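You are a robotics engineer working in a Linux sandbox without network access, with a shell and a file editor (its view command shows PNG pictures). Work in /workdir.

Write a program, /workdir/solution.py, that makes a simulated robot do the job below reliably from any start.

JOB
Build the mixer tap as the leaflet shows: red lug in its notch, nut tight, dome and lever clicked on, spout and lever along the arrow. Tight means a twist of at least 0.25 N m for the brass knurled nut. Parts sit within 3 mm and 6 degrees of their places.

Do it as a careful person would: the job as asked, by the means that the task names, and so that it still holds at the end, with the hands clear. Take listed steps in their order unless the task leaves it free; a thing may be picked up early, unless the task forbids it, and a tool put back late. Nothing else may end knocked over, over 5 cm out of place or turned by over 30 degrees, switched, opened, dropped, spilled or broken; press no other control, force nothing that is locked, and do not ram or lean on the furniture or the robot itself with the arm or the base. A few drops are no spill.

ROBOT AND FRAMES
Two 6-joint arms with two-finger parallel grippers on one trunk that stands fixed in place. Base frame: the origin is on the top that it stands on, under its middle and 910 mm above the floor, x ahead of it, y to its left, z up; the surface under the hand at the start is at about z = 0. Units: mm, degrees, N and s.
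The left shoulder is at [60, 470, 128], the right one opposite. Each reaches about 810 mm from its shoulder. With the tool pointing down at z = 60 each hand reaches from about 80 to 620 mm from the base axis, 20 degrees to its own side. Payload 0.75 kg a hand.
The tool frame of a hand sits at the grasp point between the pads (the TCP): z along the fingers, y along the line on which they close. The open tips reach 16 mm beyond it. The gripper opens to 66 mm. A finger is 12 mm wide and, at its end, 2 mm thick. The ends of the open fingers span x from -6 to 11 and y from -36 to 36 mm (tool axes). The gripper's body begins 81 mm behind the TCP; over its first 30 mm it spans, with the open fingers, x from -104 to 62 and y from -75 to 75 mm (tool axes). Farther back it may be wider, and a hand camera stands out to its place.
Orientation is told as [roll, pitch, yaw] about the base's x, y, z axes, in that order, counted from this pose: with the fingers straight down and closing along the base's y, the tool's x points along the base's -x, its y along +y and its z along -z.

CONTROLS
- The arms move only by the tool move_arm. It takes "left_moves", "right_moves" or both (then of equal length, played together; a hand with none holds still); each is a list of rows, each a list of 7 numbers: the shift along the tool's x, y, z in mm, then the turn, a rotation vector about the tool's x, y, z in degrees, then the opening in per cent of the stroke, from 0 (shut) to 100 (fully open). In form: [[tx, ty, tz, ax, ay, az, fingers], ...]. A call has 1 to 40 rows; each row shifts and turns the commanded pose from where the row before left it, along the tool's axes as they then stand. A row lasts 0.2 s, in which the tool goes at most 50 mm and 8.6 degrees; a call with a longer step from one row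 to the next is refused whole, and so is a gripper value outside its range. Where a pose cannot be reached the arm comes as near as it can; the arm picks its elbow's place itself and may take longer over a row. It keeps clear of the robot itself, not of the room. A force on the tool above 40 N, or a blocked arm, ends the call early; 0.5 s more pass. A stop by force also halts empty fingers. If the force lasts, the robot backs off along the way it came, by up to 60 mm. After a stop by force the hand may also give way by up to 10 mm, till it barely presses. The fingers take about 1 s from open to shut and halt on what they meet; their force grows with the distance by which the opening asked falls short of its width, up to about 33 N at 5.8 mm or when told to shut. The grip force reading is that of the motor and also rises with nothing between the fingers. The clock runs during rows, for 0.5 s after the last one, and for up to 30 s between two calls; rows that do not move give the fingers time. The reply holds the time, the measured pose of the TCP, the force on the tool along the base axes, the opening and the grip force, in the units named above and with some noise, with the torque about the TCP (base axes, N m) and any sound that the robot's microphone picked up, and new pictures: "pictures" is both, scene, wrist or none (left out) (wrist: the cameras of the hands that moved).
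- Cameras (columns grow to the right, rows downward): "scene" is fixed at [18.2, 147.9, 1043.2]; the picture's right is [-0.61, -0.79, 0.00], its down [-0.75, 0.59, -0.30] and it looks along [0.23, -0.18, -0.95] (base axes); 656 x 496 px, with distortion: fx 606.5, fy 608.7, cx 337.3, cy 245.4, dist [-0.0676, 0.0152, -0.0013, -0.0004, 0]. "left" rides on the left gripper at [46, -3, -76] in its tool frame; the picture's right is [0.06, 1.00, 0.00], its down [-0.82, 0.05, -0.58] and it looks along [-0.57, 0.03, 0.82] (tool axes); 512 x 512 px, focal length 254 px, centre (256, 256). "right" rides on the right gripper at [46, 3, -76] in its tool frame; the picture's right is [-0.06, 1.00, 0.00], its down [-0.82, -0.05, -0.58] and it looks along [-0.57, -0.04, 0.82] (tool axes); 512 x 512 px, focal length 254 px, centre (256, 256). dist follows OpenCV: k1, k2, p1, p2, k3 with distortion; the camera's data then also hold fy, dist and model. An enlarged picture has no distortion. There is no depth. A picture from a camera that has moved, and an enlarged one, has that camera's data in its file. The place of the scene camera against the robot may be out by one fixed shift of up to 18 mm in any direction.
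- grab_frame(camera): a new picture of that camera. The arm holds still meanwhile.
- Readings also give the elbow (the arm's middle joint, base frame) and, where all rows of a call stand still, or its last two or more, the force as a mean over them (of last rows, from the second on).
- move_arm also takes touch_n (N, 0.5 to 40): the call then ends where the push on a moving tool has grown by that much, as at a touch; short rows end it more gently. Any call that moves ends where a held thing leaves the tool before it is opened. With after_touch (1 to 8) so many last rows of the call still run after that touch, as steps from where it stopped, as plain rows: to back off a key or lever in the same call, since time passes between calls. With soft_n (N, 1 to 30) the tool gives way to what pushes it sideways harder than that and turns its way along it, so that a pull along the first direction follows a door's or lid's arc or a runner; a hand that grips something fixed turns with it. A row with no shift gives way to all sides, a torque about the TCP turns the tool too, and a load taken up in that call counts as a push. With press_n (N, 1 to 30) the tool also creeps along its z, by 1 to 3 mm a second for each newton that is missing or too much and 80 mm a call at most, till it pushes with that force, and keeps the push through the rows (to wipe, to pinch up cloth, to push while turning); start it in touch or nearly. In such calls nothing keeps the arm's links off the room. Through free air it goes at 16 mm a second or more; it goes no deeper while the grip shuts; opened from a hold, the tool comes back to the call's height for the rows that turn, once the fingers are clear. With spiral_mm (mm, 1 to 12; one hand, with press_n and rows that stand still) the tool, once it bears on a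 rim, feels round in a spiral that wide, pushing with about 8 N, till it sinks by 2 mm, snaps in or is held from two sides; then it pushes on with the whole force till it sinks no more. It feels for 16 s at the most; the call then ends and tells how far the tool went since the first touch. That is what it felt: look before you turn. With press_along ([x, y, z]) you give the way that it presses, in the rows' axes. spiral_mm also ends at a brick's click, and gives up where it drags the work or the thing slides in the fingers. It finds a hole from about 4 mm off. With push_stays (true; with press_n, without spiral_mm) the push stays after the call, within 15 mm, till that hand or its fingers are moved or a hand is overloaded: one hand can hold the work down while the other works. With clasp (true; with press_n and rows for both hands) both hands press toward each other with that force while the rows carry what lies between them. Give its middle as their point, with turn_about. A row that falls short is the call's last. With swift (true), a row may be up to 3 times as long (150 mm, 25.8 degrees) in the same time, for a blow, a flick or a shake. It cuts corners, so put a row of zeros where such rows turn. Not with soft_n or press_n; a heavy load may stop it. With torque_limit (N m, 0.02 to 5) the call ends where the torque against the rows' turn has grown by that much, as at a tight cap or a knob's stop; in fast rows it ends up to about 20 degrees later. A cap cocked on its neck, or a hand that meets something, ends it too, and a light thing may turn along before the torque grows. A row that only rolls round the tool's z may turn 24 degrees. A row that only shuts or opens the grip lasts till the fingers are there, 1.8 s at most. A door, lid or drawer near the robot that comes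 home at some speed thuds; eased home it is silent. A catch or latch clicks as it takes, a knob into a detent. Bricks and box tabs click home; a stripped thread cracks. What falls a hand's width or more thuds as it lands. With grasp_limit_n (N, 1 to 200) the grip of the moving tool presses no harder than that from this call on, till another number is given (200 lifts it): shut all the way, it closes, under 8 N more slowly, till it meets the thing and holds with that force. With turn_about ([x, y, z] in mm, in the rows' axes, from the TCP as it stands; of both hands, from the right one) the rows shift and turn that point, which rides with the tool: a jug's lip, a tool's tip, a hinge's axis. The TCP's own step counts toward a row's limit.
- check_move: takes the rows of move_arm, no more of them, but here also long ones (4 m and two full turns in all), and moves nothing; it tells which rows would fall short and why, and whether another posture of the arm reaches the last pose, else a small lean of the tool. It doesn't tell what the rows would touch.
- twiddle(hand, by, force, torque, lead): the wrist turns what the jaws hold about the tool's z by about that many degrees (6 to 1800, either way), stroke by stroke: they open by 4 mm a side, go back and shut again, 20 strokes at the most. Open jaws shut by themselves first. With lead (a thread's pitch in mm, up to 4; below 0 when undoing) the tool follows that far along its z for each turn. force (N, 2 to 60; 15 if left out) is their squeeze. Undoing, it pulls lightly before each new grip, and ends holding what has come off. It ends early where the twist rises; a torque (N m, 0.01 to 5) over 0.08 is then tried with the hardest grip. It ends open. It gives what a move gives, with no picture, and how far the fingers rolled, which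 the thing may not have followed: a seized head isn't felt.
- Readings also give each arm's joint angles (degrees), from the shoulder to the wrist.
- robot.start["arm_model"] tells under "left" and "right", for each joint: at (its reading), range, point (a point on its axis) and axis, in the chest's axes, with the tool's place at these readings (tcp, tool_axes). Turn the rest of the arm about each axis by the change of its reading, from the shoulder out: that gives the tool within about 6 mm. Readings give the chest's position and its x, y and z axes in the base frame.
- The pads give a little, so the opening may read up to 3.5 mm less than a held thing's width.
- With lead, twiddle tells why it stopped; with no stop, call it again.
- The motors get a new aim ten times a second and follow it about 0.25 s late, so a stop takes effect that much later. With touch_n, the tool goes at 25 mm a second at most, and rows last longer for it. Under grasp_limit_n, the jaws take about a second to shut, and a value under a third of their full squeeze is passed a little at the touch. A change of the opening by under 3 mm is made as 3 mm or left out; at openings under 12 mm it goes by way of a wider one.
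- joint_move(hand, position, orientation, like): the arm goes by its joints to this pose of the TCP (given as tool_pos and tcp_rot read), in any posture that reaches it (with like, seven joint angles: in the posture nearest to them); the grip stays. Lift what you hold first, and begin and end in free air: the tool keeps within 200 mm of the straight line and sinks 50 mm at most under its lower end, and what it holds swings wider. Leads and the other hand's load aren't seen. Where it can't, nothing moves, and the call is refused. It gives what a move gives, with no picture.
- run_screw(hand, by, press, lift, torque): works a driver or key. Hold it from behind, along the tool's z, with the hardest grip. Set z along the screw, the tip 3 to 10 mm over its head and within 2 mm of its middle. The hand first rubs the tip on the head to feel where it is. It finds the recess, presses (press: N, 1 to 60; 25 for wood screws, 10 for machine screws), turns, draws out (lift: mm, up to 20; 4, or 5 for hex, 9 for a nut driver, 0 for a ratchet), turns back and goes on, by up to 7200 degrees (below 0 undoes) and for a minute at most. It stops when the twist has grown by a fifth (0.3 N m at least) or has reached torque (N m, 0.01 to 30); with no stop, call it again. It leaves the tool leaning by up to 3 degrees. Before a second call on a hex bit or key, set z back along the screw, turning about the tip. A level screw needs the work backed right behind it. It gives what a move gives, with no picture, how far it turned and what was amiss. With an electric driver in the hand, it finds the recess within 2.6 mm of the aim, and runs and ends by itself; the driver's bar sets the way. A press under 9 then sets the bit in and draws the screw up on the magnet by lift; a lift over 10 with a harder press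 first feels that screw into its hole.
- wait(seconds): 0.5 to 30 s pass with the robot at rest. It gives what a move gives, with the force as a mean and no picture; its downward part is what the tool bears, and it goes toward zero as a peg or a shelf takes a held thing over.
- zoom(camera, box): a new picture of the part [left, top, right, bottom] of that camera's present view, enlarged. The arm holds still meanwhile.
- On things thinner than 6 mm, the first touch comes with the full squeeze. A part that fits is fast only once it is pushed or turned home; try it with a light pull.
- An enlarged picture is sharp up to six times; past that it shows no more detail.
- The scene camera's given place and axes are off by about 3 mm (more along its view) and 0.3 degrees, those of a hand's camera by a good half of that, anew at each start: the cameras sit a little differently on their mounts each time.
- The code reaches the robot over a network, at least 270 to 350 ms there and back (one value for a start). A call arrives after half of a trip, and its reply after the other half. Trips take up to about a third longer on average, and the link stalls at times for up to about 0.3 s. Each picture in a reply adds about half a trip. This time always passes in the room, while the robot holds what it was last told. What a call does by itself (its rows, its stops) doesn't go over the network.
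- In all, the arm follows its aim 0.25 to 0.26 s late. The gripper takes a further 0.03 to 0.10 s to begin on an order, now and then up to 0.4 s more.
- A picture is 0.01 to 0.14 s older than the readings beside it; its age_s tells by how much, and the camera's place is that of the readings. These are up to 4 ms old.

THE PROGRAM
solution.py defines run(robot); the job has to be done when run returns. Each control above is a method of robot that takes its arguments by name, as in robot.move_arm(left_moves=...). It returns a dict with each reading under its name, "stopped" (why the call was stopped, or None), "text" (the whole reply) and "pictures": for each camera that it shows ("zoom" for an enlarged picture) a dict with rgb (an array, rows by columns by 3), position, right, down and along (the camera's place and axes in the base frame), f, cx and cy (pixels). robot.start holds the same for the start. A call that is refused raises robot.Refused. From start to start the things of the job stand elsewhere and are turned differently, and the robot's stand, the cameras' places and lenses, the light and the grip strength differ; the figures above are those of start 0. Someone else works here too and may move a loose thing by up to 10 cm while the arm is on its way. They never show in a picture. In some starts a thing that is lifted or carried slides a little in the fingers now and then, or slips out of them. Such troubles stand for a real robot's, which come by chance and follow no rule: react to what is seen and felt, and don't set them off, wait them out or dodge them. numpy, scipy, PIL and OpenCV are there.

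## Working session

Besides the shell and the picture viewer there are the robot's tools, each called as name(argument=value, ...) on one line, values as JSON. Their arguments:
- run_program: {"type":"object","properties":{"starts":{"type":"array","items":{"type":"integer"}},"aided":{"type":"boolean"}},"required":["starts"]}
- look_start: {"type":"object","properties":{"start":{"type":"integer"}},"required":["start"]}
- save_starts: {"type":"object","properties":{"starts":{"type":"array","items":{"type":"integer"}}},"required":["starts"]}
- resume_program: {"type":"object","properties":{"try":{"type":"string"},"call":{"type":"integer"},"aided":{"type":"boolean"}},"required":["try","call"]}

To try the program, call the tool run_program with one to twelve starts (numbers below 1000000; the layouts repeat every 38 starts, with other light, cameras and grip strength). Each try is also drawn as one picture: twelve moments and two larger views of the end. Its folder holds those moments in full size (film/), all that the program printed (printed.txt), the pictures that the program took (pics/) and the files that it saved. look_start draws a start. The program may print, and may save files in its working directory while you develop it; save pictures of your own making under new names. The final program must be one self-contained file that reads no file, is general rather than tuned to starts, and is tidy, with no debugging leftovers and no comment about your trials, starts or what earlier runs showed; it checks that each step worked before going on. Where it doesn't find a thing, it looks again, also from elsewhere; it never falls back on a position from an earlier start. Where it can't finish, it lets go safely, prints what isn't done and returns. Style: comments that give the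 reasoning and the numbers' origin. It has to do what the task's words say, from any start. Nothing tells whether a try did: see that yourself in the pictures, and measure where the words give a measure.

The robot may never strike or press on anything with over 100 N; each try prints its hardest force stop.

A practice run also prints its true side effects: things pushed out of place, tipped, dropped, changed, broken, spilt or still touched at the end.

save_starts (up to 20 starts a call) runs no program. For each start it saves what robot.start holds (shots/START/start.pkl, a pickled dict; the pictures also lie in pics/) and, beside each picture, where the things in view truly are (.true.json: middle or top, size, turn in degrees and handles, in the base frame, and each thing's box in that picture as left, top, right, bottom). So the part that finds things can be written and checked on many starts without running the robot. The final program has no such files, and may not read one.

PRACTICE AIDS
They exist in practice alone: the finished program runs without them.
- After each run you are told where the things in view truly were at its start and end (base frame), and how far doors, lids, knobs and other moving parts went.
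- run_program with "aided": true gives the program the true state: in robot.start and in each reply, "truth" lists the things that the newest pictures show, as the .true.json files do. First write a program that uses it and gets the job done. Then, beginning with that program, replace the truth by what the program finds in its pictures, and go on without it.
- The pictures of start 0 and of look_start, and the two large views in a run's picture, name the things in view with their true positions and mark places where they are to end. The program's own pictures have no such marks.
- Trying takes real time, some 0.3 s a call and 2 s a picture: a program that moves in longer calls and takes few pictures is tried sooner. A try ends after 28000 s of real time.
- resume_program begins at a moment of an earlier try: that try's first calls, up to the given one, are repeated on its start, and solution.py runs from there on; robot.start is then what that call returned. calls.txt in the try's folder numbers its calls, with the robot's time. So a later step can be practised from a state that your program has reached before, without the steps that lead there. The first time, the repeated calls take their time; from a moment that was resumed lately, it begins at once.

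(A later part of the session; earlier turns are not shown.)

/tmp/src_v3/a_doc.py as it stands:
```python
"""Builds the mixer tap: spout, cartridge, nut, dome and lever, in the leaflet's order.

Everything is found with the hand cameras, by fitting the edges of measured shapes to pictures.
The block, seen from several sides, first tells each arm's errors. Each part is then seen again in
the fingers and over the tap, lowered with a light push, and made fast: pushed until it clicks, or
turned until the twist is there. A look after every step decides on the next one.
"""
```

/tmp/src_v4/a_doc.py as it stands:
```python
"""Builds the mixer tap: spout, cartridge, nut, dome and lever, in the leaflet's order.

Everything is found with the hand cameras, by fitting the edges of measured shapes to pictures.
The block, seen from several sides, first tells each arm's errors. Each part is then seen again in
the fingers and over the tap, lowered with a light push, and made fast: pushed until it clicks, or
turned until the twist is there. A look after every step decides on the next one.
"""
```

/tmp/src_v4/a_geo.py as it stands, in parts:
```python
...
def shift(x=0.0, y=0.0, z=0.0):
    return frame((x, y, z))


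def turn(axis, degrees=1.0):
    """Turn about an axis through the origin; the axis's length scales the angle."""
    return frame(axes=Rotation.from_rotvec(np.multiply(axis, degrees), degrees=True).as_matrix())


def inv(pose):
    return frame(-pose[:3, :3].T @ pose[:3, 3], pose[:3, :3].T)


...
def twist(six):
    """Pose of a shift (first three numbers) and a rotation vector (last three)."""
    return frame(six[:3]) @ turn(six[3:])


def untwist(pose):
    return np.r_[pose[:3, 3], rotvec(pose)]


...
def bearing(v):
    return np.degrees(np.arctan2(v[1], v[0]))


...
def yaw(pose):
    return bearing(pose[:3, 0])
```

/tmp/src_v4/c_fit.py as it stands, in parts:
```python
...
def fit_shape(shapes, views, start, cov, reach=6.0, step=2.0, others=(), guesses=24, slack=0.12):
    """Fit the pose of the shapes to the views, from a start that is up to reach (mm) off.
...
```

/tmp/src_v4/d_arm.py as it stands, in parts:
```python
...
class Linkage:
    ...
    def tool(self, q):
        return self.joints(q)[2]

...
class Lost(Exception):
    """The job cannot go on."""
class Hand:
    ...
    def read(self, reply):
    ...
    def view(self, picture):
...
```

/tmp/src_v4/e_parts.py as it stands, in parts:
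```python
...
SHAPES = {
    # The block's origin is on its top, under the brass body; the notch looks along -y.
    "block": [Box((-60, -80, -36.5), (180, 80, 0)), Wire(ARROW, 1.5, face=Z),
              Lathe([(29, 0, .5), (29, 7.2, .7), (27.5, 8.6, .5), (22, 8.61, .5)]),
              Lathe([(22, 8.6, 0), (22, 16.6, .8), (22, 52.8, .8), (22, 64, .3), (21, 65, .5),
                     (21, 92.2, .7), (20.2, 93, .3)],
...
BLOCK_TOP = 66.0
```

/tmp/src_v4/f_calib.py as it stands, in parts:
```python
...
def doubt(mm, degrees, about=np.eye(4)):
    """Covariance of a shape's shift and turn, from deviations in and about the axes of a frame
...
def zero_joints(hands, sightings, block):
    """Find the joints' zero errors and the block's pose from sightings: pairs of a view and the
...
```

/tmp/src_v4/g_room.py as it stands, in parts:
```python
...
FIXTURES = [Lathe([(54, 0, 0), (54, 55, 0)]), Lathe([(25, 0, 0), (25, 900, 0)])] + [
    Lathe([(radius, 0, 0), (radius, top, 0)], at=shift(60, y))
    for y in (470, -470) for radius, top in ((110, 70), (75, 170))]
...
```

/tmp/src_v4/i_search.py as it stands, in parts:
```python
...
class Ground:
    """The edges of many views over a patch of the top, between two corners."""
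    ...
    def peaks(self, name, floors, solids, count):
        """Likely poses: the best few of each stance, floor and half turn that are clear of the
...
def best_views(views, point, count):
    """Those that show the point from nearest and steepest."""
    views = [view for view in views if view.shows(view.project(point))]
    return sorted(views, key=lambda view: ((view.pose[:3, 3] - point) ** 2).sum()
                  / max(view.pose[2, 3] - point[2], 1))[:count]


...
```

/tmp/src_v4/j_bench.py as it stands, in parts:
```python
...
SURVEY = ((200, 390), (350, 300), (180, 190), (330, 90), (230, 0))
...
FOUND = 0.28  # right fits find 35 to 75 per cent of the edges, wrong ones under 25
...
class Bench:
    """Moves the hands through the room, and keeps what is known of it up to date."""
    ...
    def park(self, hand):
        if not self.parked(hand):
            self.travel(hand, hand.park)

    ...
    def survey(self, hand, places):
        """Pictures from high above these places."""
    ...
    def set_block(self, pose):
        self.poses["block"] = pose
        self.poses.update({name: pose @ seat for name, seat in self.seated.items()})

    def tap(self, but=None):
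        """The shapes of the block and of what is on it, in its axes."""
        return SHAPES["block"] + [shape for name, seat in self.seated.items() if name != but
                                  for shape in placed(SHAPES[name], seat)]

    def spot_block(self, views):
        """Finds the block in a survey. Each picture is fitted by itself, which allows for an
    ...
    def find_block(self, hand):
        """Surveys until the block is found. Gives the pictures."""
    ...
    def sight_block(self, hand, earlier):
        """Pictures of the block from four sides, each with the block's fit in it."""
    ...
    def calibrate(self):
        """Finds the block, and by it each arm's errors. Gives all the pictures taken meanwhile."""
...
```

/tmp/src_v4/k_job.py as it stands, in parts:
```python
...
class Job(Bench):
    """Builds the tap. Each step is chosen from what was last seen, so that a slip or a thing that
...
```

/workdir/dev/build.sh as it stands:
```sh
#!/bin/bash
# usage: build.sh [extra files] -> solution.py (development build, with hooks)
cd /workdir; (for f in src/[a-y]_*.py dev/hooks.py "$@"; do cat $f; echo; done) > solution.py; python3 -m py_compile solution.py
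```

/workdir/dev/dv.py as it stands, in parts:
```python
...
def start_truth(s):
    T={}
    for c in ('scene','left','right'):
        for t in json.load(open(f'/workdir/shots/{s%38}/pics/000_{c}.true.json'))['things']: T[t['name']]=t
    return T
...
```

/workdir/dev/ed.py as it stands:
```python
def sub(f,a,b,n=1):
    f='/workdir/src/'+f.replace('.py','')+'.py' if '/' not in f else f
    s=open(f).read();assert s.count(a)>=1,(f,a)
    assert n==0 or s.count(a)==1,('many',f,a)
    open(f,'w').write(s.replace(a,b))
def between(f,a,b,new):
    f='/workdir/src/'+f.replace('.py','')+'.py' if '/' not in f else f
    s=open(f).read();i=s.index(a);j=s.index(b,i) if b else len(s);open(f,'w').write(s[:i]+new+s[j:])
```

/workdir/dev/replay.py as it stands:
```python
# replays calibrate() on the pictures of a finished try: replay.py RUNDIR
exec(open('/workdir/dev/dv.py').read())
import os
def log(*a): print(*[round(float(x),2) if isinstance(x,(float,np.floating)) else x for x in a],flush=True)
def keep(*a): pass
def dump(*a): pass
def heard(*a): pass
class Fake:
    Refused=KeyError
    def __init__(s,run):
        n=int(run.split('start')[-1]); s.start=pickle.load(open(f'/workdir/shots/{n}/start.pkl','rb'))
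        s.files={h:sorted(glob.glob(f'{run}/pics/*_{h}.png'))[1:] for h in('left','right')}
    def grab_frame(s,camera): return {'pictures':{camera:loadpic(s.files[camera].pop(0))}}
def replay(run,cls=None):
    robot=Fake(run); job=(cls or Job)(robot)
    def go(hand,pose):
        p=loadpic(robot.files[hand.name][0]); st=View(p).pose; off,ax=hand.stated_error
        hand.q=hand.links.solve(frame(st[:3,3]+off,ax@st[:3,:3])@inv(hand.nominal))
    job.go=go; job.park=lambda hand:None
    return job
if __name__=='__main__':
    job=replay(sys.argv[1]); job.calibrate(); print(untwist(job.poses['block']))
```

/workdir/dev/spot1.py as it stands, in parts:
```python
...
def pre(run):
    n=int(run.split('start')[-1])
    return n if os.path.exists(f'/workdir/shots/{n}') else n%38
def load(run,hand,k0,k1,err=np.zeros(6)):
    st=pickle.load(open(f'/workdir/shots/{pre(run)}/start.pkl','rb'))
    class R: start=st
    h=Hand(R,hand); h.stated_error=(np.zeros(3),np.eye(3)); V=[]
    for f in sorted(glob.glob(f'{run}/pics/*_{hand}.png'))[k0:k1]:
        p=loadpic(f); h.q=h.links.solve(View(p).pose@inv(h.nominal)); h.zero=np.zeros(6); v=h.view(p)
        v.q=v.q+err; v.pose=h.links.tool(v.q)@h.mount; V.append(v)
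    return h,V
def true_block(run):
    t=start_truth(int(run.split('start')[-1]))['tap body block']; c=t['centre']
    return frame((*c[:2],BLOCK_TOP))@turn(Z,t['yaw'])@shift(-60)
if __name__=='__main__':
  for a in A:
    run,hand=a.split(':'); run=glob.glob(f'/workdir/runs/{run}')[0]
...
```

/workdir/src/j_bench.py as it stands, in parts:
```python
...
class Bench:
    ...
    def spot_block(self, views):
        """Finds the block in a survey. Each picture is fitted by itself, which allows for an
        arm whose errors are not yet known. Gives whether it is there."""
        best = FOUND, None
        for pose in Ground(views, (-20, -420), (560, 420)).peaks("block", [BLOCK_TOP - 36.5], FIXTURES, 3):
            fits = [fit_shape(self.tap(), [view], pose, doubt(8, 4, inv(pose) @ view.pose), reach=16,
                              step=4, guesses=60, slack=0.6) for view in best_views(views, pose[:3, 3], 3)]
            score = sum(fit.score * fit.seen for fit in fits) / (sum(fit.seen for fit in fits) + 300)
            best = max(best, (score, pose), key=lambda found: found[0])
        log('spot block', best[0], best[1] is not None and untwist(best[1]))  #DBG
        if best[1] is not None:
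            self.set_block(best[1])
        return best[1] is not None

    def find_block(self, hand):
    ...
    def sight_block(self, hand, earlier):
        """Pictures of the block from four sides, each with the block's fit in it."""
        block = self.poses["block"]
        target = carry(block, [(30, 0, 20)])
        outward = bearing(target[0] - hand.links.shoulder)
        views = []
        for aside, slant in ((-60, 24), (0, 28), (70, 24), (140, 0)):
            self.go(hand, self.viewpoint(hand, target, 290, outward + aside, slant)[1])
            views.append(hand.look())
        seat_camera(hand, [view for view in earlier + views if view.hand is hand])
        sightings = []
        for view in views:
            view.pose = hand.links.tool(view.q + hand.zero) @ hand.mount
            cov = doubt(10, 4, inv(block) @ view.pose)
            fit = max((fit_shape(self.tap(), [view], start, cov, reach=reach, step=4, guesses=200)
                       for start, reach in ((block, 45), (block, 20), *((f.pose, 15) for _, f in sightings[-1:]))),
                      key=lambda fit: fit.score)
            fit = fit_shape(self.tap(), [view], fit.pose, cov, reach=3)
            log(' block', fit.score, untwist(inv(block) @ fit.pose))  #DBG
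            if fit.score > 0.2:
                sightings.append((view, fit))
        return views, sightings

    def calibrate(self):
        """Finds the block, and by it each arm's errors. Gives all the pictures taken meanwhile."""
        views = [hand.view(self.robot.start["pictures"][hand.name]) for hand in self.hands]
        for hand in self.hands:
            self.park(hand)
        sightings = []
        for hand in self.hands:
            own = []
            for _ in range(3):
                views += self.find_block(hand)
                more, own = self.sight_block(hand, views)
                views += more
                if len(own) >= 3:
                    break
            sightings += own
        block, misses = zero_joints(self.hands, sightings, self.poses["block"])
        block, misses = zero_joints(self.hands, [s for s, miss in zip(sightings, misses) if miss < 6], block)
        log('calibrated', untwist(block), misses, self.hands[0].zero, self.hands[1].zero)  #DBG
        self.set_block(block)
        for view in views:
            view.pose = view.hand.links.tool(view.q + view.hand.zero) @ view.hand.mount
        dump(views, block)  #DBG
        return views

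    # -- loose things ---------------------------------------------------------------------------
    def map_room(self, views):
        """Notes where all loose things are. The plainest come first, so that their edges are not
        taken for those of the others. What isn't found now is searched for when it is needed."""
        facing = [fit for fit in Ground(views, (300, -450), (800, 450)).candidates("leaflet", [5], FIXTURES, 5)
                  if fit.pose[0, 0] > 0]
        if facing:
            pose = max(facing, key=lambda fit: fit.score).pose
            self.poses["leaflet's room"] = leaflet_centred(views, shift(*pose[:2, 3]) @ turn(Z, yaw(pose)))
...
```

```bash
cd /workdir; cat > dev/spot2.py <<'E'
exec(open('/workdir/dev/spot1.py').read().split("if __name__=='__main__':\n  for")[0])
run='/workdir/runs/061_start1096'
job=replay(run); h=job.hands[0]; V=job.survey(h,SURVEY); T=true_block(run); print(h.stated_error)
G=Ground(V,(-20,-420),(560,420))
for pose in G.peaks('block',[BLOCK_TOP-36.5],FIXTURES,3):
    fits=[fit_shape(SHAPES['block'],[v],pose,doubt(8,4,inv(pose)@v.pose),reach=16,step=4,guesses=60,slack=.6) for v in best_views(V,pose[:3,3],3)]
    print('  ',untwist(inv(T)@pose)[[0,1,5]],round(sum(f.score*f.seen for f in fits)/(sum(f.seen for f in fits)+300),2),[(round(float(f.score),2),int(f.seen)) for f in fits])
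E
python3 dev/spot2.py; python3 dev/spot1.py 047_start108:left 047_start108:right 057_start230:left 032_start78:left 031_start74:left
```

```text
(array([-0.28, -0.8 , -1.26]), array([[ 1., -0., -0.],
       [ 0.,  1., -0.],
       [ 0.,  0.,  1.]]))
   [  4.58  24.56 169.  ] 0.23 [(0.47, 1094), (0.14, 1580), (0.2, 1418)]
   [-355.66  -40.02   19.  ] 0.07 [(0.1, 1311), (0.05, 1138)]
   [-155.98   77.08  148.  ] 0.14 [(0.26, 685), (0.14, 1568), (0.1, 1469)]
   [ 11.56  23.38 -98.  ] 0.17 [(0.23, 1560), (0.13, 1602), (0.2, 1436)]
   [   2.69   30.29 -176.  ] 0.31 [(0.49, 1096), (0.32, 1558), (0.2, 1247)]
   [-355.73  -42.01  -23.  ] 0.06 [(0.09, 1227), (0.04, 1191)]
/workdir/runs/047_start108 left [250.91  31.96  66.     0.     0.   -88.  ]
   [  7.08  24.48 169.  ] 0.19 [(0.35, 1112), (0.13, 1476), (0.17, 1446)]
   [-355.64  -40.76   25.  ] 0.05 [(0.06, 1299), (0.05, 1147)]
   [ 7.95 25.69  1.  ] 0.37 [(0.53, 1662), (0.21, 1645), (0.46, 1217)]
   [  18.43   26.42 -107.  ] 0.18 [(0.31, 1283), (0.11, 1623), (0.18, 1386)]
   [-222.52  161.96  -92.  ] 0.14 [(0.18, 1541), (0.12, 627)]
   [   2.66   22.15 -179.  ] 0.24 [(0.44, 1086), (0.12, 1538), (0.28, 1534)]
/workdir/runs/047_start108 right [250.91  31.96  66.     0.     0.   -88.  ]
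   [-10.82  -8.03  -2.  ] 0.48 [(0.45, 1363), (0.54, 1612), (0.52, 1571)]
   [ 407.22 -148.03  121.  ] 0.08 [(0.08, 1632), (0.12, 929)]
   [-9.28 -7.83 25.  ] 0.21 [(0.2, 1619), (0.23, 1639), (0.22, 1566)]
   [-8.05 -2.49 -5.  ] 0.47 [(0.45, 1363), (0.54, 1612), (0.51, 1571)]
   [ -8.93 -10.15 -77.  ] 0.21 [(0.22, 1761), (0.21, 1696), (0.25, 1377)]
   [ 295.92   99.01 -149.  ] 0.08 [(0.1, 1481), (0.08, 1031)]
/workdir/runs/057_start230 left [349.57 -89.96  66.     0.     0.   130.  ]
   [ 241.31 -150.49  179.  ] 0.14 [(0.24, 981), (0.15, 1677), (0.08, 1579)]
   [ 246.32 -215.38  146.  ] 0.09 [(0.11, 1588), (0.1, 1422)]
   [ 308.82  -60.73 -133.  ] 0.1 [(0.18, 1390), (0.09, 1214), (0.05, 1533)]
   [ 12.44 -14.61  -4.  ] 0.31 [(0.25, 1380), (0.26, 1777), (0.48, 1767)]
   [ 237.45 -150.29   68.  ] 0.1 [(0.16, 909), (0.1, 1520), (0.09, 1623)]
   [ 246.45 -158.75   -1.  ] 0.11 [(0.26, 593), (0.1, 1807), (0.07, 1347)]
/workdir/runs/032_start78 left [349.57 -89.96  66.     0.     0.   130.  ]
   [ 241.31 -150.49  179.  ] 0.12 [(0.22, 999), (0.14, 1735), (0.07, 1558)]
   [ 477.6  -133.37  179.  ] 0.06 [(0.08, 1547), (0.06, 1056)]
   [ 314.31  -50.85 -109.  ] 0.06 [(0.09, 1241), (0.03, 1222), (0.08, 1518)]
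   [ 20.55 -14.45   5.  ] 0.41 [(0.41, 1372), (0.46, 1726), (0.43, 1774)]
   [ 239.37 -151.9    68.  ] 0.09 [(0.14, 863), (0.09, 1553), (0.09, 1553)]
   [ 250.62 -168.62    2.  ] 0.07 [(0.1, 1817), (0.06, 1345), (0.05, 1186)]
/workdir/runs/031_start74 left [167.02  17.17  66.     0.     0.   -28.  ]
   [-15.74 -10.83  -2.  ] 0.31 [(0.44, 1812), (0.31, 1801), (0.24, 1744)]
   [-48.61 147.54 -11.  ] 0.13 [(0.18, 1268), (0.16, 1609), (0.1, 1807)]
   [-17.44 -16.26  49.  ] 0.16 [(0.19, 1442), (0.16, 1549), (0.17, 1764)]
   [ -88.75  338.18 -107.  ] 0.09 [(0.12, 1527), (0.09, 1470)]
   [ -60.09  350.37 -125.  ] 0.08 [(0.1, 1508), (0.08, 1612)]
   [ -15.56   -7.17 -149.  ] 0.16 [(0.17, 1863), (0.2, 1208), (0.13, 770)]
```

```bash
cd /workdir; cat dev/ed.py; python3 - <<'E'
exec(open('/workdir/dev/ed.py').read())
sub('j_bench','''        """Finds the block in a survey. Each picture is fitted by itself, which allows for an
        arm whose errors are not yet known. Gives whether it is there."""
        best = FOUND, None
        for pose in Ground(views, (-20, -420), (560, 420)).peaks("block", [BLOCK_TOP - 36.5], FIXTURES, 3):
            fits = [fit_shape(self.tap(), [view], pose, doubt(8, 4, inv(pose) @ view.pose), reach=16,
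                              step=4, guesses=60, slack=0.6) for view in best_views(views, pose[:3, 3], 3)]
            score = sum(fit.score * fit.seen for fit in fits) / (sum(fit.seen for fit in fits) + 300)
            best = max(best, (score, pose), key=lambda found: found[0])
        log('spot block', best[0], best[1] is not None and untwist(best[1]))  #DBG
        if best[1] is not None:
            self.set_block(best[1])
        return best[1] is not None
''','''        """Finds the block in a survey, and gives whether it is there. Each picture is fitted by
        itself, which allows for an arm whose errors are not yet known. The brass body shows far
        better than wood on wood, so the best place is tried at all headings."""
        def score(pose):
            fits = [fit_shape(self.tap(), [view], pose, doubt(8, 4, inv(pose) @ view.pose), reach=16,
                              step=4, guesses=60, slack=0.6) for view in best_views(views, pose[:3, 3], 3)]
            return sum(fit.score * fit.seen for fit in fits) / (sum(fit.seen for fit in fits) + 300)

        ground = Ground(views, (-20, -420), (560, 420))
        place = max(ground.peaks("block", [BLOCK_TOP - 36.5], FIXTURES, 6), key=score, default=None)
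        if place is None:
            return False
        pose = max((place @ turn(Z, angle) for angle in range(0, 360, 10)), key=score)
        log('spot block', score(pose), untwist(pose), yaw(inv(place) @ pose))  #DBG
        found = score(pose) > FOUND
        if found:
            self.set_block(pose)
        return found
''')
E
cat > dev/spot3.py <<'E'
# stress test of spot_block: spot3.py PART NPARTS EXTRA_DEG
import sys; part,nparts,extra=int(sys.argv[1]),int(sys.argv[2]),float(sys.argv[3])
exec(open('/workdir/dev/spot1.py').read().split("if __name__=='__main__':\n  for")[0])
log=lambda *a:None
runs=[r for r in sorted(glob.glob('/workdir/runs/*_start1???')) if len(glob.glob(r+'/pics/*_right.png'))>9][-76:]
def old(views):
    best=FOUND,None
    for pose in Ground(views,(-20,-420),(560,420)).peaks("block",[BLOCK_TOP-36.5],FIXTURES,3):
        fits=[fit_shape(SHAPES['block'],[v],pose,doubt(8,4,inv(pose)@v.pose),reach=16,step=4,guesses=60,slack=.6) for v in best_views(views,pose[:3,3],3)]
        best=max(best,(sum(f.score*f.seen for f in fits)/(sum(f.seen for f in fits)+300),pose),key=lambda f:f[0])
    return best[1]
def verdict(P,T):
    if P is None: return 'none'
    e=untwist(inv(T)@P)
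    return 'ok' if np.hypot(*e[:2])<75 and abs(e[5])<20 else 'WRONG'+str(e[[0,1,5]].round())
for run in runs[part::nparts]:
  for hand in('left','right'):
    rnd=np.random.default_rng(hash(run[-4:]+hand)%1000)
    h,V=load(run,hand,1,6,rnd.normal(size=6)*[.2,.2,.2,1,1,1]*extra); T=true_block(run)
    class R: start=pickle.load(open(f'/workdir/shots/{pre(run)}/start.pkl','rb'))
    b=Bench(R); t=time.time(); ok=b.spot_block(V); t=time.time()-t
    print(run[-4:],hand,verdict(old(V),T),verdict(b.poses.get('block'),T),round(t,1),flush=True)
E
export OMP_NUM_THREADS=1 OPENBLAS_NUM_THREADS=1; (python3 dev/spot3.py 0 2 2 > /tmp/s0.txt 2>&1 & python3 dev/spot3.py 1 2 2 > /tmp/s1.txt 2>&1; wait); cat /tmp/s0.txt /tmp/s1.txt | wc -l; cat /tmp/s0.txt /tmp/s1.txt | grep -v "ok ok"; tail -3 /tmp/s0.txt
```

```text
def sub(f,a,b,n=1):
    f='/workdir/src/'+f.replace('.py','')+'.py' if '/' not in f else f
    s=open(f).read();assert s.count(a)>=1,(f,a)
    assert n==0 or s.count(a)==1,('many',f,a)
    open(f,'w').write(s.replace(a,b))
def between(f,a,b,new):
    f='/workdir/src/'+f.replace('.py','')+'.py' if '/' not in f else f
    s=open(f).read();i=s.index(a);j=s.index(b,i) if b else len(s);open(f,'w').write(s[:i]+new+s[j:])
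Still running in the background as job /tmp/bash_jobs.1000/114596d1064b (pid 19939).
```

```bash
tail -n 40 /tmp/bash_jobs.1000/114596d1064b/stdout; cat /tmp/bash_jobs.1000/114596d1064b/stderr
```

```text
def sub(f,a,b,n=1):
    f='/workdir/src/'+f.replace('.py','')+'.py' if '/' not in f else f
    s=open(f).read();assert s.count(a)>=1,(f,a)
    assert n==0 or s.count(a)==1,('many',f,a)
    open(f,'w').write(s.replace(a,b))
def between(f,a,b,new):
    f='/workdir/src/'+f.replace('.py','')+'.py' if '/' not in f else f
    s=open(f).read();i=s.index(a);j=s.index(b,i) if b else len(s);open(f,'w').write(s[:i]+new+s[j:])
152
1027 left none ok 14.1
1041 left none none 9.6
1047 right none ok 13.7
1049 right none WRONG[ -5. -77.  -5.] 13.4
1051 right none none 13.1
1055 left none ok 14.2
1059 left none ok 14.0
1061 right none ok 16.3
1067 left none none 9.1
1075 right none ok 12.2
1077 right none ok 13.4
1083 right none ok 11.9
1085 left none ok 12.5
1093 left none none 8.5
1028 left none ok 14.0
1052 left none none 12.2
1058 left none none 12.4
1052 left none none 12.6
1088 left none ok 13.4
1090 right none none 13.8
1095 right ok ok 13.2
1097 left ok ok 13.6
1097 right ok ok 11.8
```

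```bash
cd /workdir; python3 - <<'E'
exec(open('/workdir/dev/ed.py').read())
between('j_bench','    def calibrate(self):','    # -- loose things','''    def calibrate(self):
        """Finds the block, and by it each arm's errors. Gives all the pictures taken meanwhile.
        First each hand spots the block for itself; if they disagree, each in turn for both."""
        views = [hand.view(self.robot.start["pictures"][hand.name]) for hand in self.hands]
        for hand in self.hands:
            self.park(hand)
        for spotters in (self.hands, self.hands[:1], self.hands[1:]):
            sightings = []
            for hand in sorted(self.hands, key=lambda hand: hand not in spotters):
                if hand in spotters:
                    views += self.find_block(hand)
                more, own = self.sight_block(hand, views)
                views += more
                sightings += own
            block, misses = zero_joints(self.hands, sightings, self.poses["block"])
            sightings = list(itertools.compress(sightings, misses < 6))
            block, misses = zero_joints(self.hands, sightings, block)
            log('calibrated', untwist(block), misses, self.hands[0].zero, self.hands[1].zero)  #DBG
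            if all(sum(view.hand is hand for view, _ in sightings) >= 3 for hand in self.hands):
                break
            print("The arms do not agree on where the block is; looking again.")
            self.troubles += 1
        else:
            raise Lost("the arms cannot be calibrated")
        self.set_block(block)
        for view in views:
            view.pose = view.hand.links.tool(view.q + view.hand.zero) @ view.hand.mount
        dump(views, block)  #DBG
        return views

''')
sub('j_bench','''        outward = bearing(target[0] - hand.links.shoulder)
        views = []
        for aside''','''        outward = bearing(target[0] - hand.links.shoulder) + (0, 25, -25)[self.troubles % 3]
        views = []
        for aside''')
E
grep -n "sight_block\|find_block" src/*.py; python3 dev/replay.py runs/061_start1096
cat > dev/chaos4.py <<'E'
# the first spotting by one hand is turned round or displaced
_spot=Bench.spot_block
def _bad_spot(self,views):
    ok=_spot(self,views)
    n=self.__dict__.setdefault('nspot',0); self.nspot+=ok
    mode=int(abs(self.robot.start['left_tool_pos'][0]*10))%4
    if ok and n==mode%2:
        self.set_block(self.poses['block']@(turn(Z,180) if mode<2 else shift(0,130)@turn(Z,40)))
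        print('CHAOS spot',mode)
    return ok
Bench.spot_block=_bad_spot
def run(robot):
    job=Job(robot)
    job.calibrate()
    print(untwist(job.poses['block']@shift(60)),job.hands[0].zero,job.hands[1].zero)
    for hand in job.hands: job.park(hand)
E
dev/build.sh dev/chaos4.py
```

```text
src/j_bench.py:124:    def find_block(self, hand):
src/j_bench.py:135:    def sight_block(self, hand, earlier):
src/j_bench.py:168:                    views += self.find_block(hand)
src/j_bench.py:169:                more, own = self.sight_block(hand, views)
src/k_job.py:719:            self.find_block(min(self.hands, key=self.parked))
spot block 0.49 [271.23  32.17  66.     0.     0.   -84.  ] -0.0
left seat [-1.19  1.04  2.43  0.18  0.26  0.06] 0.74
 block 0.43 [ -4.95   6.67 -17.51   5.87   2.05  -4.15]
 block 0.41 [ 0.55  8.88 -0.59  7.09  0.89 -5.59]
 block 0.47 [ 9.47  8.94  9.4   6.94 -0.23 -4.9 ]
 block 0.39 [ -2.48   8.33 -11.72   5.54   0.72  -3.73]
spot block 0.46 [242.5  40.   66.    0.    0.  -90. ] 0.0
right seat [-0.85 -1.25  3.94 -0.16  0.31  0.03] 0.74
 block 0.39 [ 1.45 -6.48 -2.25 -2.9   1.66  0.9 ]
 block 0.36 [-1.7  -4.32  2.52 -2.62  3.34  0.57]
 block 0.33 [-2.97 -3.9   8.37 -2.89  3.23  0.29]
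 block 0.32 [ 0.86 -6.62  2.75 -2.51  2.29  1.24]
calibrated [250.65  28.23  62.5    0.    -0.28 -88.32] [1.57 0.96 1.45 2.72 1.17 2.11 1.74 1.48] [-2.42  0.32 -0.26  6.53  1.73 -0.39] [ 0.91  0.52  0.02 -3.53  0.78 -1.08]
[250.65  28.23  62.5    0.    -0.28 -88.32]
```

run_program(starts=[1096,1,2,3,25,36])

```text
start 1096: the program ran to its end; ended at 207 s after 68 calls; force stops 0; side effects: none; picture: runs/064_start1096/film.png
truly, at the start (base frame, mm): tap body block middle [253.0, -28.0, 84.0], turned -88.0 degrees; tap cartridge middle [82.0, 76.0, 19.0], turned 92.0 degrees; swivel spout middle [266.0, -275.0, 30.0], turned 117.0 degrees; brass knurled nut middle [226.0, 282.0, 23.0], turned -178.0 degrees; chrome dome cover middle [290.0, 169.0, 36.0], turned -88.0 degrees; tap lever middle [392.0, 251.0, 28.0], turned 75.0 degrees; tap parts board middle [293.0, -26.0, 40.0], turned -88.0 degrees; tap leaflet middle [598.0, -102.0, 133.0], turned -83.0 degrees
truly, at the end (base frame, mm): tap body block middle [253.0, -28.0, 84.0], turned -88.0 degrees; tap cartridge middle [82.0, 76.0, 19.0], turned 92.0 degrees; swivel spout middle [266.0, -275.0, 30.0], turned 117.0 degrees; brass knurled nut middle [226.0, 282.0, 23.0], turned -178.0 degrees; chrome dome cover middle [290.0, 169.0, 36.0], turned -88.0 degrees; tap lever middle [392.0, 251.0, 28.0], turned 75.0 degrees
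CHAOS spot 0
The arms do not agree on where the block is; looking again.
[259.34 -30.17  63.95   0.26  -0.1  -87.39] [-3.13  0.25 -0.08  6.73  1.53 -0.06] [ 0.44  0.17  0.14 -3.71  0.13 -2.41]

start 1: the program ran to its end; ended at 192 s after 68 calls; force stops 0; side effects: none; picture: runs/064_start1/film.png
truly, at the start (base frame, mm): tap body block middle [330.0, -11.0, 84.0], turned 6.0 degrees; tap cartridge middle [170.0, -59.0, 42.0], turned 93.0 degrees; swivel spout middle [256.0, -276.0, 27.0], turned -92.0 degrees; brass knurled nut middle [435.0, 355.0, 19.0], turned -5.0 degrees; chrome dome cover middle [132.0, 79.0, 33.0], turned -169.0 degrees; tap lever middle [322.0, 352.0, 19.0], turned -34.0 degrees; tap parts board middle [296.0, 0.0, 40.0], turned -90.0 degrees; tap leaflet middle [589.0, 30.0, 133.0], turned -86.0 degrees
truly, at the end (base frame, mm): tap body block middle [330.0, -11.0, 84.0], turned 6.0 degrees; tap cartridge middle [170.0, -59.0, 42.0], turned 93.0 degrees; swivel spout middle [256.0, -276.0, 27.0], turned -92.0 degrees; brass knurled nut middle [435.0, 355.0, 19.0], turned -5.0 degrees; chrome dome cover middle [132.0, 79.0, 33.0], turned -169.0 degrees; tap lever middle [322.0, 352.0, 19.0], turned -34.0 degrees
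CHAOS spot 2
The arms do not agree on where the block is; looking again.
[352.49 -10.99  64.07   0.36  -1.22   5.44] [-1.52 -0.03  0.    2.2  -3.68 -1.08] [-2.75  0.05 -0.55  3.13 -1.2  -0.43]

start 2: the program ran to its end; ended at 192 s after 68 calls; force stops 0; side effects: none; picture: runs/064_start2/film.png
truly, at the start (base frame, mm): tap body block middle [311.0, -44.0, 84.0], turned 130.0 degrees; tap cartridge middle [137.0, 216.0, 42.0], turned 67.0 degrees; swivel spout middle [315.0, -331.0, 25.0], turned -67.0 degrees; brass knurled nut middle [272.0, 260.0, 23.0], turned -61.0 degrees; chrome dome cover middle [321.0, 180.0, 36.0], turned -168.0 degrees; tap lever middle [388.0, 283.0, 28.0], turned 156.0 degrees; tap parts board middle [285.0, -31.0, 40.0], turned -87.0 degrees; tap leaflet middle [587.0, 4.0, 133.0], turned -95.0 degrees
truly, at the end (base frame, mm): tap body block middle [311.0, -44.0, 84.0], turned 130.0 degrees; tap cartridge middle [137.0, 216.0, 42.0], turned 67.0 degrees; swivel spout middle [315.0, -331.0, 25.0], turned -67.0 degrees; brass knurled nut middle [272.0, 260.0, 23.0], turned -61.0 degrees; chrome dome cover middle [321.0, 180.0, 36.0], turned -168.0 degrees; tap lever middle [388.0, 283.0, 28.0], turned 156.0 degrees
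CHAOS spot 2
The arms do not agree on where the block is; looking again.
[320.13 -47.37  64.15  -0.19   0.05 130.03] [ 0.92  0.27 -0.16 -2.29 -2.95 -2.17] [-0.57  0.42  0.04 -0.23 -0.91 -0.16]

start 3: the program ran to its end; ended at 197 s after 68 calls; force stops 0; side effects: none; picture: runs/064_start3/film.png
truly, at the start (base frame, mm): tap body block middle [202.0, -11.0, 84.0], turned -16.0 degrees; tap cartridge middle [143.0, 239.0, 42.0], turned -71.0 degrees; swivel spout middle [255.0, -177.0, 67.0], turned -1.0 degrees; brass knurled nut middle [248.0, 340.0, 23.0], turned 142.0 degrees; chrome dome cover middle [159.0, 359.0, 36.0], turned -164.0 degrees; tap lever middle [340.0, 247.0, 28.0], turned -93.0 degrees; tap parts board middle [255.0, 23.0, 40.0], turned -91.0 degrees; tap leaflet middle [598.0, -81.0, 133.0], turned -89.0 degrees
truly, at the end (base frame, mm): tap body block middle [202.0, -11.0, 84.0], turned -16.0 degrees; tap cartridge middle [143.0, 239.0, 42.0], turned -71.0 degrees; swivel spout middle [255.0, -177.0, 67.0], turned -1.0 degrees; brass knurled nut middle [248.0, 340.0, 23.0], turned 142.0 degrees; chrome dome cover middle [159.0, 359.0, 36.0], turned -164.0 degrees; tap lever middle [340.0, 247.0, 28.0], turned -93.0 degrees
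CHAOS spot 3
The arms do not agree on where the block is; looking again.
[200.84 -10.18  66.62  -0.1    0.02 -14.95] [-1.58 -0.8   0.9   3.3   1.31  2.24] [ 1.23  0.15 -0.21 -0.19 -1.82 -1.03]

start 25: the program ran to its end; ended at 201 s after 68 calls; force stops 0; side effects: none; picture: runs/064_start25/film.png
truly, at the start (base frame, mm): tap body block middle [188.0, 14.0, 80.0], turned -174.0 degrees; tap cartridge middle [138.0, 263.0, 42.0], turned 115.0 degrees; swivel spout middle [293.0, -228.0, 67.0], turned 2.0 degrees; brass knurled nut middle [210.0, 328.0, 19.0], turned -11.0 degrees; chrome dome cover middle [250.0, -134.0, 36.0], turned -56.0 degrees; tap lever middle [349.0, 336.0, 15.0], turned 166.0 degrees; tap parts board middle [279.0, -28.0, 40.0], turned -88.0 degrees
truly, at the end (base frame, mm): tap body block middle [188.0, 14.0, 80.0], turned -174.0 degrees; tap cartridge middle [138.0, 263.0, 42.0], turned 115.0 degrees; swivel spout middle [293.0, -228.0, 67.0], turned 2.0 degrees; brass knurled nut middle [210.0, 328.0, 19.0], turned -11.0 degrees; chrome dome cover middle [250.0, -134.0, 36.0], turned -56.0 degrees; tap lever middle [349.0, 336.0, 15.0], turned 166.0 degrees
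CHAOS spot 0
The arms do not agree on where the block is; looking again.
[ 198.76   16.24   60.21    4.44   -0.01 -174.07] [-0.76  0.32  0.35 -1.3  -0.31 -2.68] [-2.15 -0.07  0.21  4.65 -0.45  3.16]

start 36: the program ran to its end; ended at 192 s after 68 calls; force stops 0; side effects: none; picture: runs/064_start36/film.png
truly, at the start (base frame, mm): tap body block middle [220.0, -11.0, 84.0], turned -28.0 degrees; tap cartridge middle [172.0, 167.0, 42.0], turned -72.0 degrees; swivel spout middle [312.0, -289.0, 27.0], turned -50.0 degrees; brass knurled nut middle [295.0, 366.0, 14.0], turned 43.0 degrees; chrome dome cover middle [140.0, 307.0, 33.0], turned 49.0 degrees; tap lever middle [422.0, 312.0, 31.0], turned -124.0 degrees; tap parts board middle [288.0, -11.0, 40.0], turned -93.0 degrees; tap leaflet middle [596.0, -94.0, 133.0], turned -90.0 degrees
truly, at the end (base frame, mm): tap body block middle [220.0, -11.0, 84.0], turned -28.0 degrees; tap cartridge middle [172.0, 167.0, 42.0], turned -72.0 degrees; swivel spout middle [312.0, -289.0, 27.0], turned -50.0 degrees; brass knurled nut middle [295.0, 366.0, 14.0], turned 43.0 degrees; chrome dome cover middle [140.0, 307.0, 33.0], turned 49.0 degrees; tap lever middle [422.0, 312.0, 31.0], turned -124.0 degrees
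CHAOS spot 3
The arms do not agree on where the block is; looking again.
[228.5   -8.79  64.34   0.01  -0.98 -27.87] [ 0.75  0.05  0.05 -4.17 -0.89  1.59] [-0.07 -0.02  0.05  1.27 -2.47 -0.88]
```

```bash
cd /workdir; python3 - <<'E'
exec(open('/workdir/dev/dv.py').read())
import re
R=[]
for f in sorted(glob.glob('/workdir/runs/*/log.txt')):
    t=open(f).read(); s=int(f.split('/')[-2].split('start')[1])
    ms=re.findall(r'^calibrated \[(.*?)\] \[(.*?)\] \[(.*?)\] \[(.*?)\]',t,re.M|re.S)
    if not ms: continue
    m=ms[-1]; b=np.array(m[0].split(),float); tr=start_truth(s)['tap body block']
    e=(twist(b)@shift(60))[:2,3]-tr['centre'][:2]; R.append(e)
    if s%38 in(1,25,2) or f.split('/')[-2][:3]=='064': print(f.split('/')[-2],e.round(),np.array(m[1].split(),float).round(1),m[2].split()[0],m[3].split()[0])
R=np.array(R);print(len(R),R.mean(0),R.std(0),np.abs(R).max(0))
E
```

```text
019_start25 [9. 3.] [0.7 0.8 1.  2.  1.6 1.  0.6 1.7] -0.5 -1.86
022_start2 [ 7. -3.] [1.6 0.9 0.8 0.8 0.6 0.4 0.8 0.4] 1.01 -0.42
022_start25 [9. 3.] [0.8 0.8 1.1 2.2 1.6 1.1 0.8 1.4] -0.54 -1.96
023_start25 [10.  4.] [0.8 0.9 1.  2.1 1.8 1.  0.4 1.2] -0.62 -2.09
024_start1 [13. -2.] [1.8 0.4 1.3 1.4 3.2 1.8 1.5 1.6] -0.59 -2.15
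032_start77 [16. -1.] [2.2 0.6 1.2 1.4 0.7 1.3 1.5 1.4] -1.04 -2.47
032_start78 [11. -4.] [0.5 2.8 1.1 0.9 0.5 0.9 0.6 1.6] 0.76 -0.58
037_start101 [11.  3.] [1.  1.4 0.8 1.8 0.8 1.2 0.6 1.6] -0.61 -1.99
046_start116 [13. -2.] [1.  1.2 1.2 0.9 1.  0.6 0.7 1.6] 0.64 -0.59
055_start154 [11. -2.] [1.  1.8 0.9 1.1 1.1 1.  0.8 2. ] 0.86 -0.31
056_start192 [11. -3.] [1.  3.4 0.8 1.1 1.1 0.6 1.6 1.6] 0.77 -0.49
057_start230 [10. -1.] [0.6 1.  0.9 0.8 0.8 0.5 0.4 1. ] 0.87 -0.5
064_start1 [22.  0.] [1.8 1.2 1.4 2.4 2.2 0.6 1.2 1.1] -1.52 -2.75
064_start1096 [ 6. -2.] [1.3 0.8 0.8 3.3 2.6 1.3 2.1 2.7] -3.13 0.44
064_start2 [ 9. -3.] [1.5 1.  0.5 0.7 0.9 0.6 1.9 1.9] 0.92 -0.57
064_start25 [11.  2.] [1.1 2.7 1.7 3.6 2.3 0.5 0.3 2. ] -0.76 -2.15
064_start3 [-1.  1.] [1.9 0.9 1.4 1.  0.9 0.7 1.1 1.3] -1.58 1.23
064_start36 [8. 2.] [1.2 1.1 1.8 2.  1.5 0.5 1.4 1.9] 0.75 -0.07
128 [5.12 0.03] [4.96 2.9 ] [22.49 10.02]
```

```bash
cd /workdir; python3 dev/final.py /workdir/solution.py; cp solution.py dev/final_v5.py; rm -rf /tmp/src_v5; cp -r src /tmp/src_v5; md5sum solution.py; diff dev/final_v4.py solution.py; grep -c "DBG\|CHAOS" solution.py
```

```text
2333 lines; long: []
unused: ['_']
  local unused in hides {'eye'}
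undefined: set()
00d1834f8ce53d163c9b79e77e9b4361  solution.py
1456,1459c1456,1459
<         """Finds the block in a survey. Each picture is fitted by itself, which allows for an
<         arm whose errors are not yet known. Gives whether it is there."""
<         best = FOUND, None
<         for pose in Ground(views, (-20, -420), (560, 420)).peaks("block", [BLOCK_TOP - 36.5], FIXTURES, 3):
---
>         """Finds the block in a survey, and gives whether it is there. Each picture is fitted by
>         itself, which allows for an arm whose errors are not yet known. The brass body shows far
>         better than wood on wood, so the best place is tried at all headings."""
>         def score(pose):
1462,1466c1462,1472
<             score = sum(fit.score * fit.seen for fit in fits) / (sum(fit.seen for fit in fits) + 300)
<             best = max(best, (score, pose), key=lambda found: found[0])
<         if best[1] is not None:
<             self.set_block(best[1])
<         return best[1] is not None
---
>             return sum(fit.score * fit.seen for fit in fits) / (sum(fit.seen for fit in fits) + 300)
> 
>         ground = Ground(views, (-20, -420), (560, 420))
>         place = max(ground.peaks("block", [BLOCK_TOP - 36.5], FIXTURES, 6), key=score, default=None)
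>         if place is None:
>             return False
>         pose = max((place @ turn(Z, angle) for angle in range(0, 360, 10)), key=score)
>         found = score(pose) > FOUND
>         if found:
>             self.set_block(pose)
>         return found
1483c1489
<         outward = bearing(target[0] - hand.links.shoulder)
---
>         outward = bearing(target[0] - hand.links.shoulder) + (0, 25, -25)[self.troubles % 3]
1502c1508,1509
<         """Finds the block, and by it each arm's errors. Gives all the pictures taken meanwhile."""
---
>         """Finds the block, and by it each arm's errors. Gives all the pictures taken meanwhile.
>         First each hand spots the block for itself; if they disagree, each in turn for both."""
1506,1510c1513,1517
<         sightings = []
<         for hand in self.hands:
<             own = []
<             for _ in range(3):
<                 views += self.find_block(hand)
---
>         for spotters in (self.hands, self.hands[:1], self.hands[1:]):
>             sightings = []
>             for hand in sorted(self.hands, key=lambda hand: hand not in spotters):
>                 if hand in spotters:
>                     views += self.find_block(hand)
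1513,1517c1520,1529
<                 if len(own) >= 3:
<                     break
<             sightings += own
<         block, misses = zero_joints(self.hands, sightings, self.poses["block"])
<         block, misses = zero_joints(self.hands, [s for s, miss in zip(sightings, misses) if miss < 6], block)
---
>                 sightings += own
>             block, misses = zero_joints(self.hands, sightings, self.poses["block"])
>             sightings = list(itertools.compress(sightings, misses < 6))
>             block, misses = zero_joints(self.hands, sightings, block)
>             if all(sum(view.hand is hand for view, _ in sightings) >= 3 for hand in self.hands):
>                 break
>             print("The arms do not agree on where the block is; looking again.")
>             self.troubles += 1
>         else:
>             raise Lost("the arms cannot be calibrated")
0
```

run_program(starts=[1098,1099,1100,1101,1102,1103])

```text
start 1098: the program ran to its end; ended at 896 s after 335 calls; force stops 0; side effects: none; picture: runs/065_start1098/film.png
truly, at the start (base frame, mm): tap body block middle [227.0, 10.0, 84.0], turned 11.0 degrees; tap cartridge middle [163.0, 177.0, 42.0], turned -68.0 degrees; swivel spout middle [189.0, -205.0, 33.0], turned 155.0 degrees; brass knurled nut middle [214.0, 297.0, 23.0], turned 72.0 degrees; chrome dome cover middle [233.0, 201.0, 36.0], turned -89.0 degrees; tap lever middle [356.0, 312.0, 28.0], turned 63.0 degrees; tap parts board middle [252.0, 17.0, 40.0], turned -90.0 degrees; tap leaflet middle [536.0, -100.0, 133.0], turned -93.0 degrees
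truly, at the end (base frame, mm): tap body block middle [227.0, 8.0, 84.0], turned 11.0 degrees; tap cartridge middle [169.0, -5.0, 164.0], turned 11.0 degrees; swivel spout middle [253.0, 11.0, 133.0], turned 10.0 degrees; brass knurled nut middle [168.0, -4.0, 161.0], turned 63.0 degrees; chrome dome cover middle [168.0, -4.0, 157.0], turned -99.0 degrees; tap lever middle [206.0, 4.0, 205.0], turned 11.0 degrees
The nut is tight at 0.54 N m.
The dome has slid in the fingers; taking it afresh.
The tap is built.

start 1099: the program ran to its end; ended at 1000 s after 393 calls; force stops 0; side effects: none; picture: runs/065_start1099/film.png
truly, at the start (base frame, mm): tap body block middle [276.0, 19.0, 84.0], turned 146.0 degrees; tap cartridge middle [193.0, 196.0, 42.0], turned -66.0 degrees; swivel spout middle [189.0, -194.0, 32.0], turned -171.0 degrees; brass knurled nut middle [218.0, 357.0, 22.0], turned 90.0 degrees; chrome dome cover middle [284.0, 205.0, 36.0], turned -91.0 degrees; tap lever middle [365.0, 345.0, 28.0], turned -4.0 degrees; tap parts board middle [275.0, 10.0, 40.0], turned -91.0 degrees; tap leaflet middle [600.0, 99.0, 133.0], turned -97.0 degrees
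truly, at the end (base frame, mm): tap body block middle [281.0, 15.0, 84.0], turned 145.0 degrees; tap cartridge middle [331.0, -18.0, 164.0], turned 144.0 degrees; swivel spout middle [259.0, 29.0, 133.0], turned 145.0 degrees; brass knurled nut middle [329.0, -20.0, 161.0], turned -60.0 degrees; chrome dome cover middle [329.0, -20.0, 157.0], turned -67.0 degrees; tap lever middle [299.0, 4.0, 205.0], turned 143.0 degrees
The nut is tight at 0.54 N m.
The tap is built.

start 1100: the program ran to its end; ended at 851 s after 312 calls; force stops 0; side effects: none; picture: runs/065_start1100/film.png
truly, at the start (base frame, mm): tap body block middle [220.0, -11.0, 84.0], turned -28.0 degrees; tap cartridge middle [172.0, 167.0, 42.0], turned -72.0 degrees; swivel spout middle [312.0, -289.0, 27.0], turned -50.0 degrees; brass knurled nut middle [295.0, 366.0, 14.0], turned 43.0 degrees; chrome dome cover middle [140.0, 307.0, 33.0], turned 49.0 degrees; tap lever middle [421.0, 312.0, 31.0], turned -124.0 degrees; tap parts board middle [288.0, -11.0, 40.0], turned -93.0 degrees; tap leaflet middle [596.0, -94.0, 133.0], turned -90.0 degrees
truly, at the end (base frame, mm): tap body block middle [218.0, -9.0, 84.0], turned -29.0 degrees; tap cartridge middle [165.0, 19.0, 164.0], turned -29.0 degrees; swivel spout middle [242.0, -20.0, 133.0], turned -28.0 degrees; brass knurled nut middle [166.0, 21.0, 161.0], turned 24.0 degrees; chrome dome cover middle [166.0, 21.0, 157.0], turned 46.0 degrees; tap lever middle [199.0, 1.0, 205.0], turned -31.0 degrees
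The nut is tight at 0.52 N m.
The tap is built.

start 1101: the program ran to its end; ended at 909 s after 324 calls; force stops 0; side effects: none; picture: runs/065_start1101/film.png
truly, at the start (base frame, mm): tap body block middle [220.0, -35.0, 84.0], turned -111.0 degrees; tap cartridge middle [169.0, 213.0, 42.0], turned 56.0 degrees; swivel spout middle [314.0, -338.0, 25.0], turned -58.0 degrees; brass knurled nut middle [354.0, 234.0, 23.0], turned 114.0 degrees; chrome dome cover middle [311.0, 156.0, 36.0], turned -93.0 degrees; tap lever middle [232.0, 437.0, 19.0], turned 144.0 degrees; tap parts board middle [294.0, -38.0, 40.0], turned -93.0 degrees; tap leaflet middle [586.0, 20.0, 133.0], turned -94.0 degrees
truly, at the end (base frame, mm): tap body block middle [224.0, -37.0, 84.0], turned -112.0 degrees; tap cartridge middle [245.0, 19.0, 164.0], turned -112.0 degrees; swivel spout middle [214.0, -61.0, 133.0], turned -112.0 degrees; brass knurled nut middle [246.0, 18.0, 161.0], turned -160.0 degrees; chrome dome cover middle [246.0, 18.0, 157.0], turned -112.0 degrees; tap lever middle [233.0, -17.0, 205.0], turned -112.0 degrees
The nut is tight at 0.51 N m.
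The tap is built.

start 1102: the program ran to its end; ended at 858 s after 322 calls; force stops 0; side effects: none; picture: runs/065_start1102/film.png
truly, at the start (base frame, mm): tap body block middle [226.0, -31.0, 84.0], turned -19.0 degrees; tap cartridge middle [195.0, 138.0, 42.0], turned -85.0 degrees; swivel spout middle [295.0, -255.0, 34.0], turned 154.0 degrees; brass knurled nut middle [258.0, 241.0, 23.0], turned 177.0 degrees; chrome dome cover middle [295.0, 152.0, 36.0], turned 71.0 degrees; tap lever middle [344.0, 345.0, 28.0], turned 91.0 degrees; tap parts board middle [289.0, -15.0, 40.0], turned -91.0 degrees; tap leaflet middle [612.0, -30.0, 133.0], turned -98.0 degrees
truly, at the end (base frame, mm): tap body block middle [230.0, -36.0, 84.0], turned -18.0 degrees; tap cartridge middle [173.0, -19.0, 164.0], turned -18.0 degrees; swivel spout middle [255.0, -44.0, 133.0], turned -18.0 degrees; brass knurled nut middle [173.0, -17.0, 161.0], turned 136.0 degrees; chrome dome cover middle [173.0, -17.0, 157.0], turned 35.0 degrees; tap lever middle [210.0, -30.0, 205.0], turned -19.0 degrees
The nut is tight at 0.66 N m.
The tap is built.

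start 1103: the program ran to its end; ended at 973 s after 350 calls; force stops 0; side effects: none; picture: runs/065_start1103/film.png
truly, at the start (base frame, mm): tap body block middle [330.0, -11.0, 84.0], turned 6.0 degrees; tap cartridge middle [170.0, -59.0, 42.0], turned 93.0 degrees; swivel spout middle [256.0, -276.0, 27.0], turned -92.0 degrees; brass knurled nut middle [435.0, 355.0, 19.0], turned -5.0 degrees; chrome dome cover middle [132.0, 79.0, 33.0], turned -169.0 degrees; tap lever middle [322.0, 352.0, 19.0], turned -34.0 degrees; tap parts board middle [296.0, 0.0, 40.0], turned -90.0 degrees; tap leaflet middle [589.0, 30.0, 133.0], turned -86.0 degrees
truly, at the end (base frame, mm): tap body block middle [330.0, -10.0, 84.0], turned 5.0 degrees; tap cartridge middle [270.0, -18.0, 164.0], turned 5.0 degrees; swivel spout middle [355.0, -7.0, 133.0], turned 6.0 degrees; brass knurled nut middle [270.0, -16.0, 161.0], turned -169.0 degrees; chrome dome cover middle [270.0, -16.0, 157.0], turned 135.0 degrees; tap lever middle [308.0, -13.0, 205.0], turned 5.0 degrees
Trying again: the cartridge is not where it should be.
The nut is tight at 0.51 N m.
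The tap is built.
```

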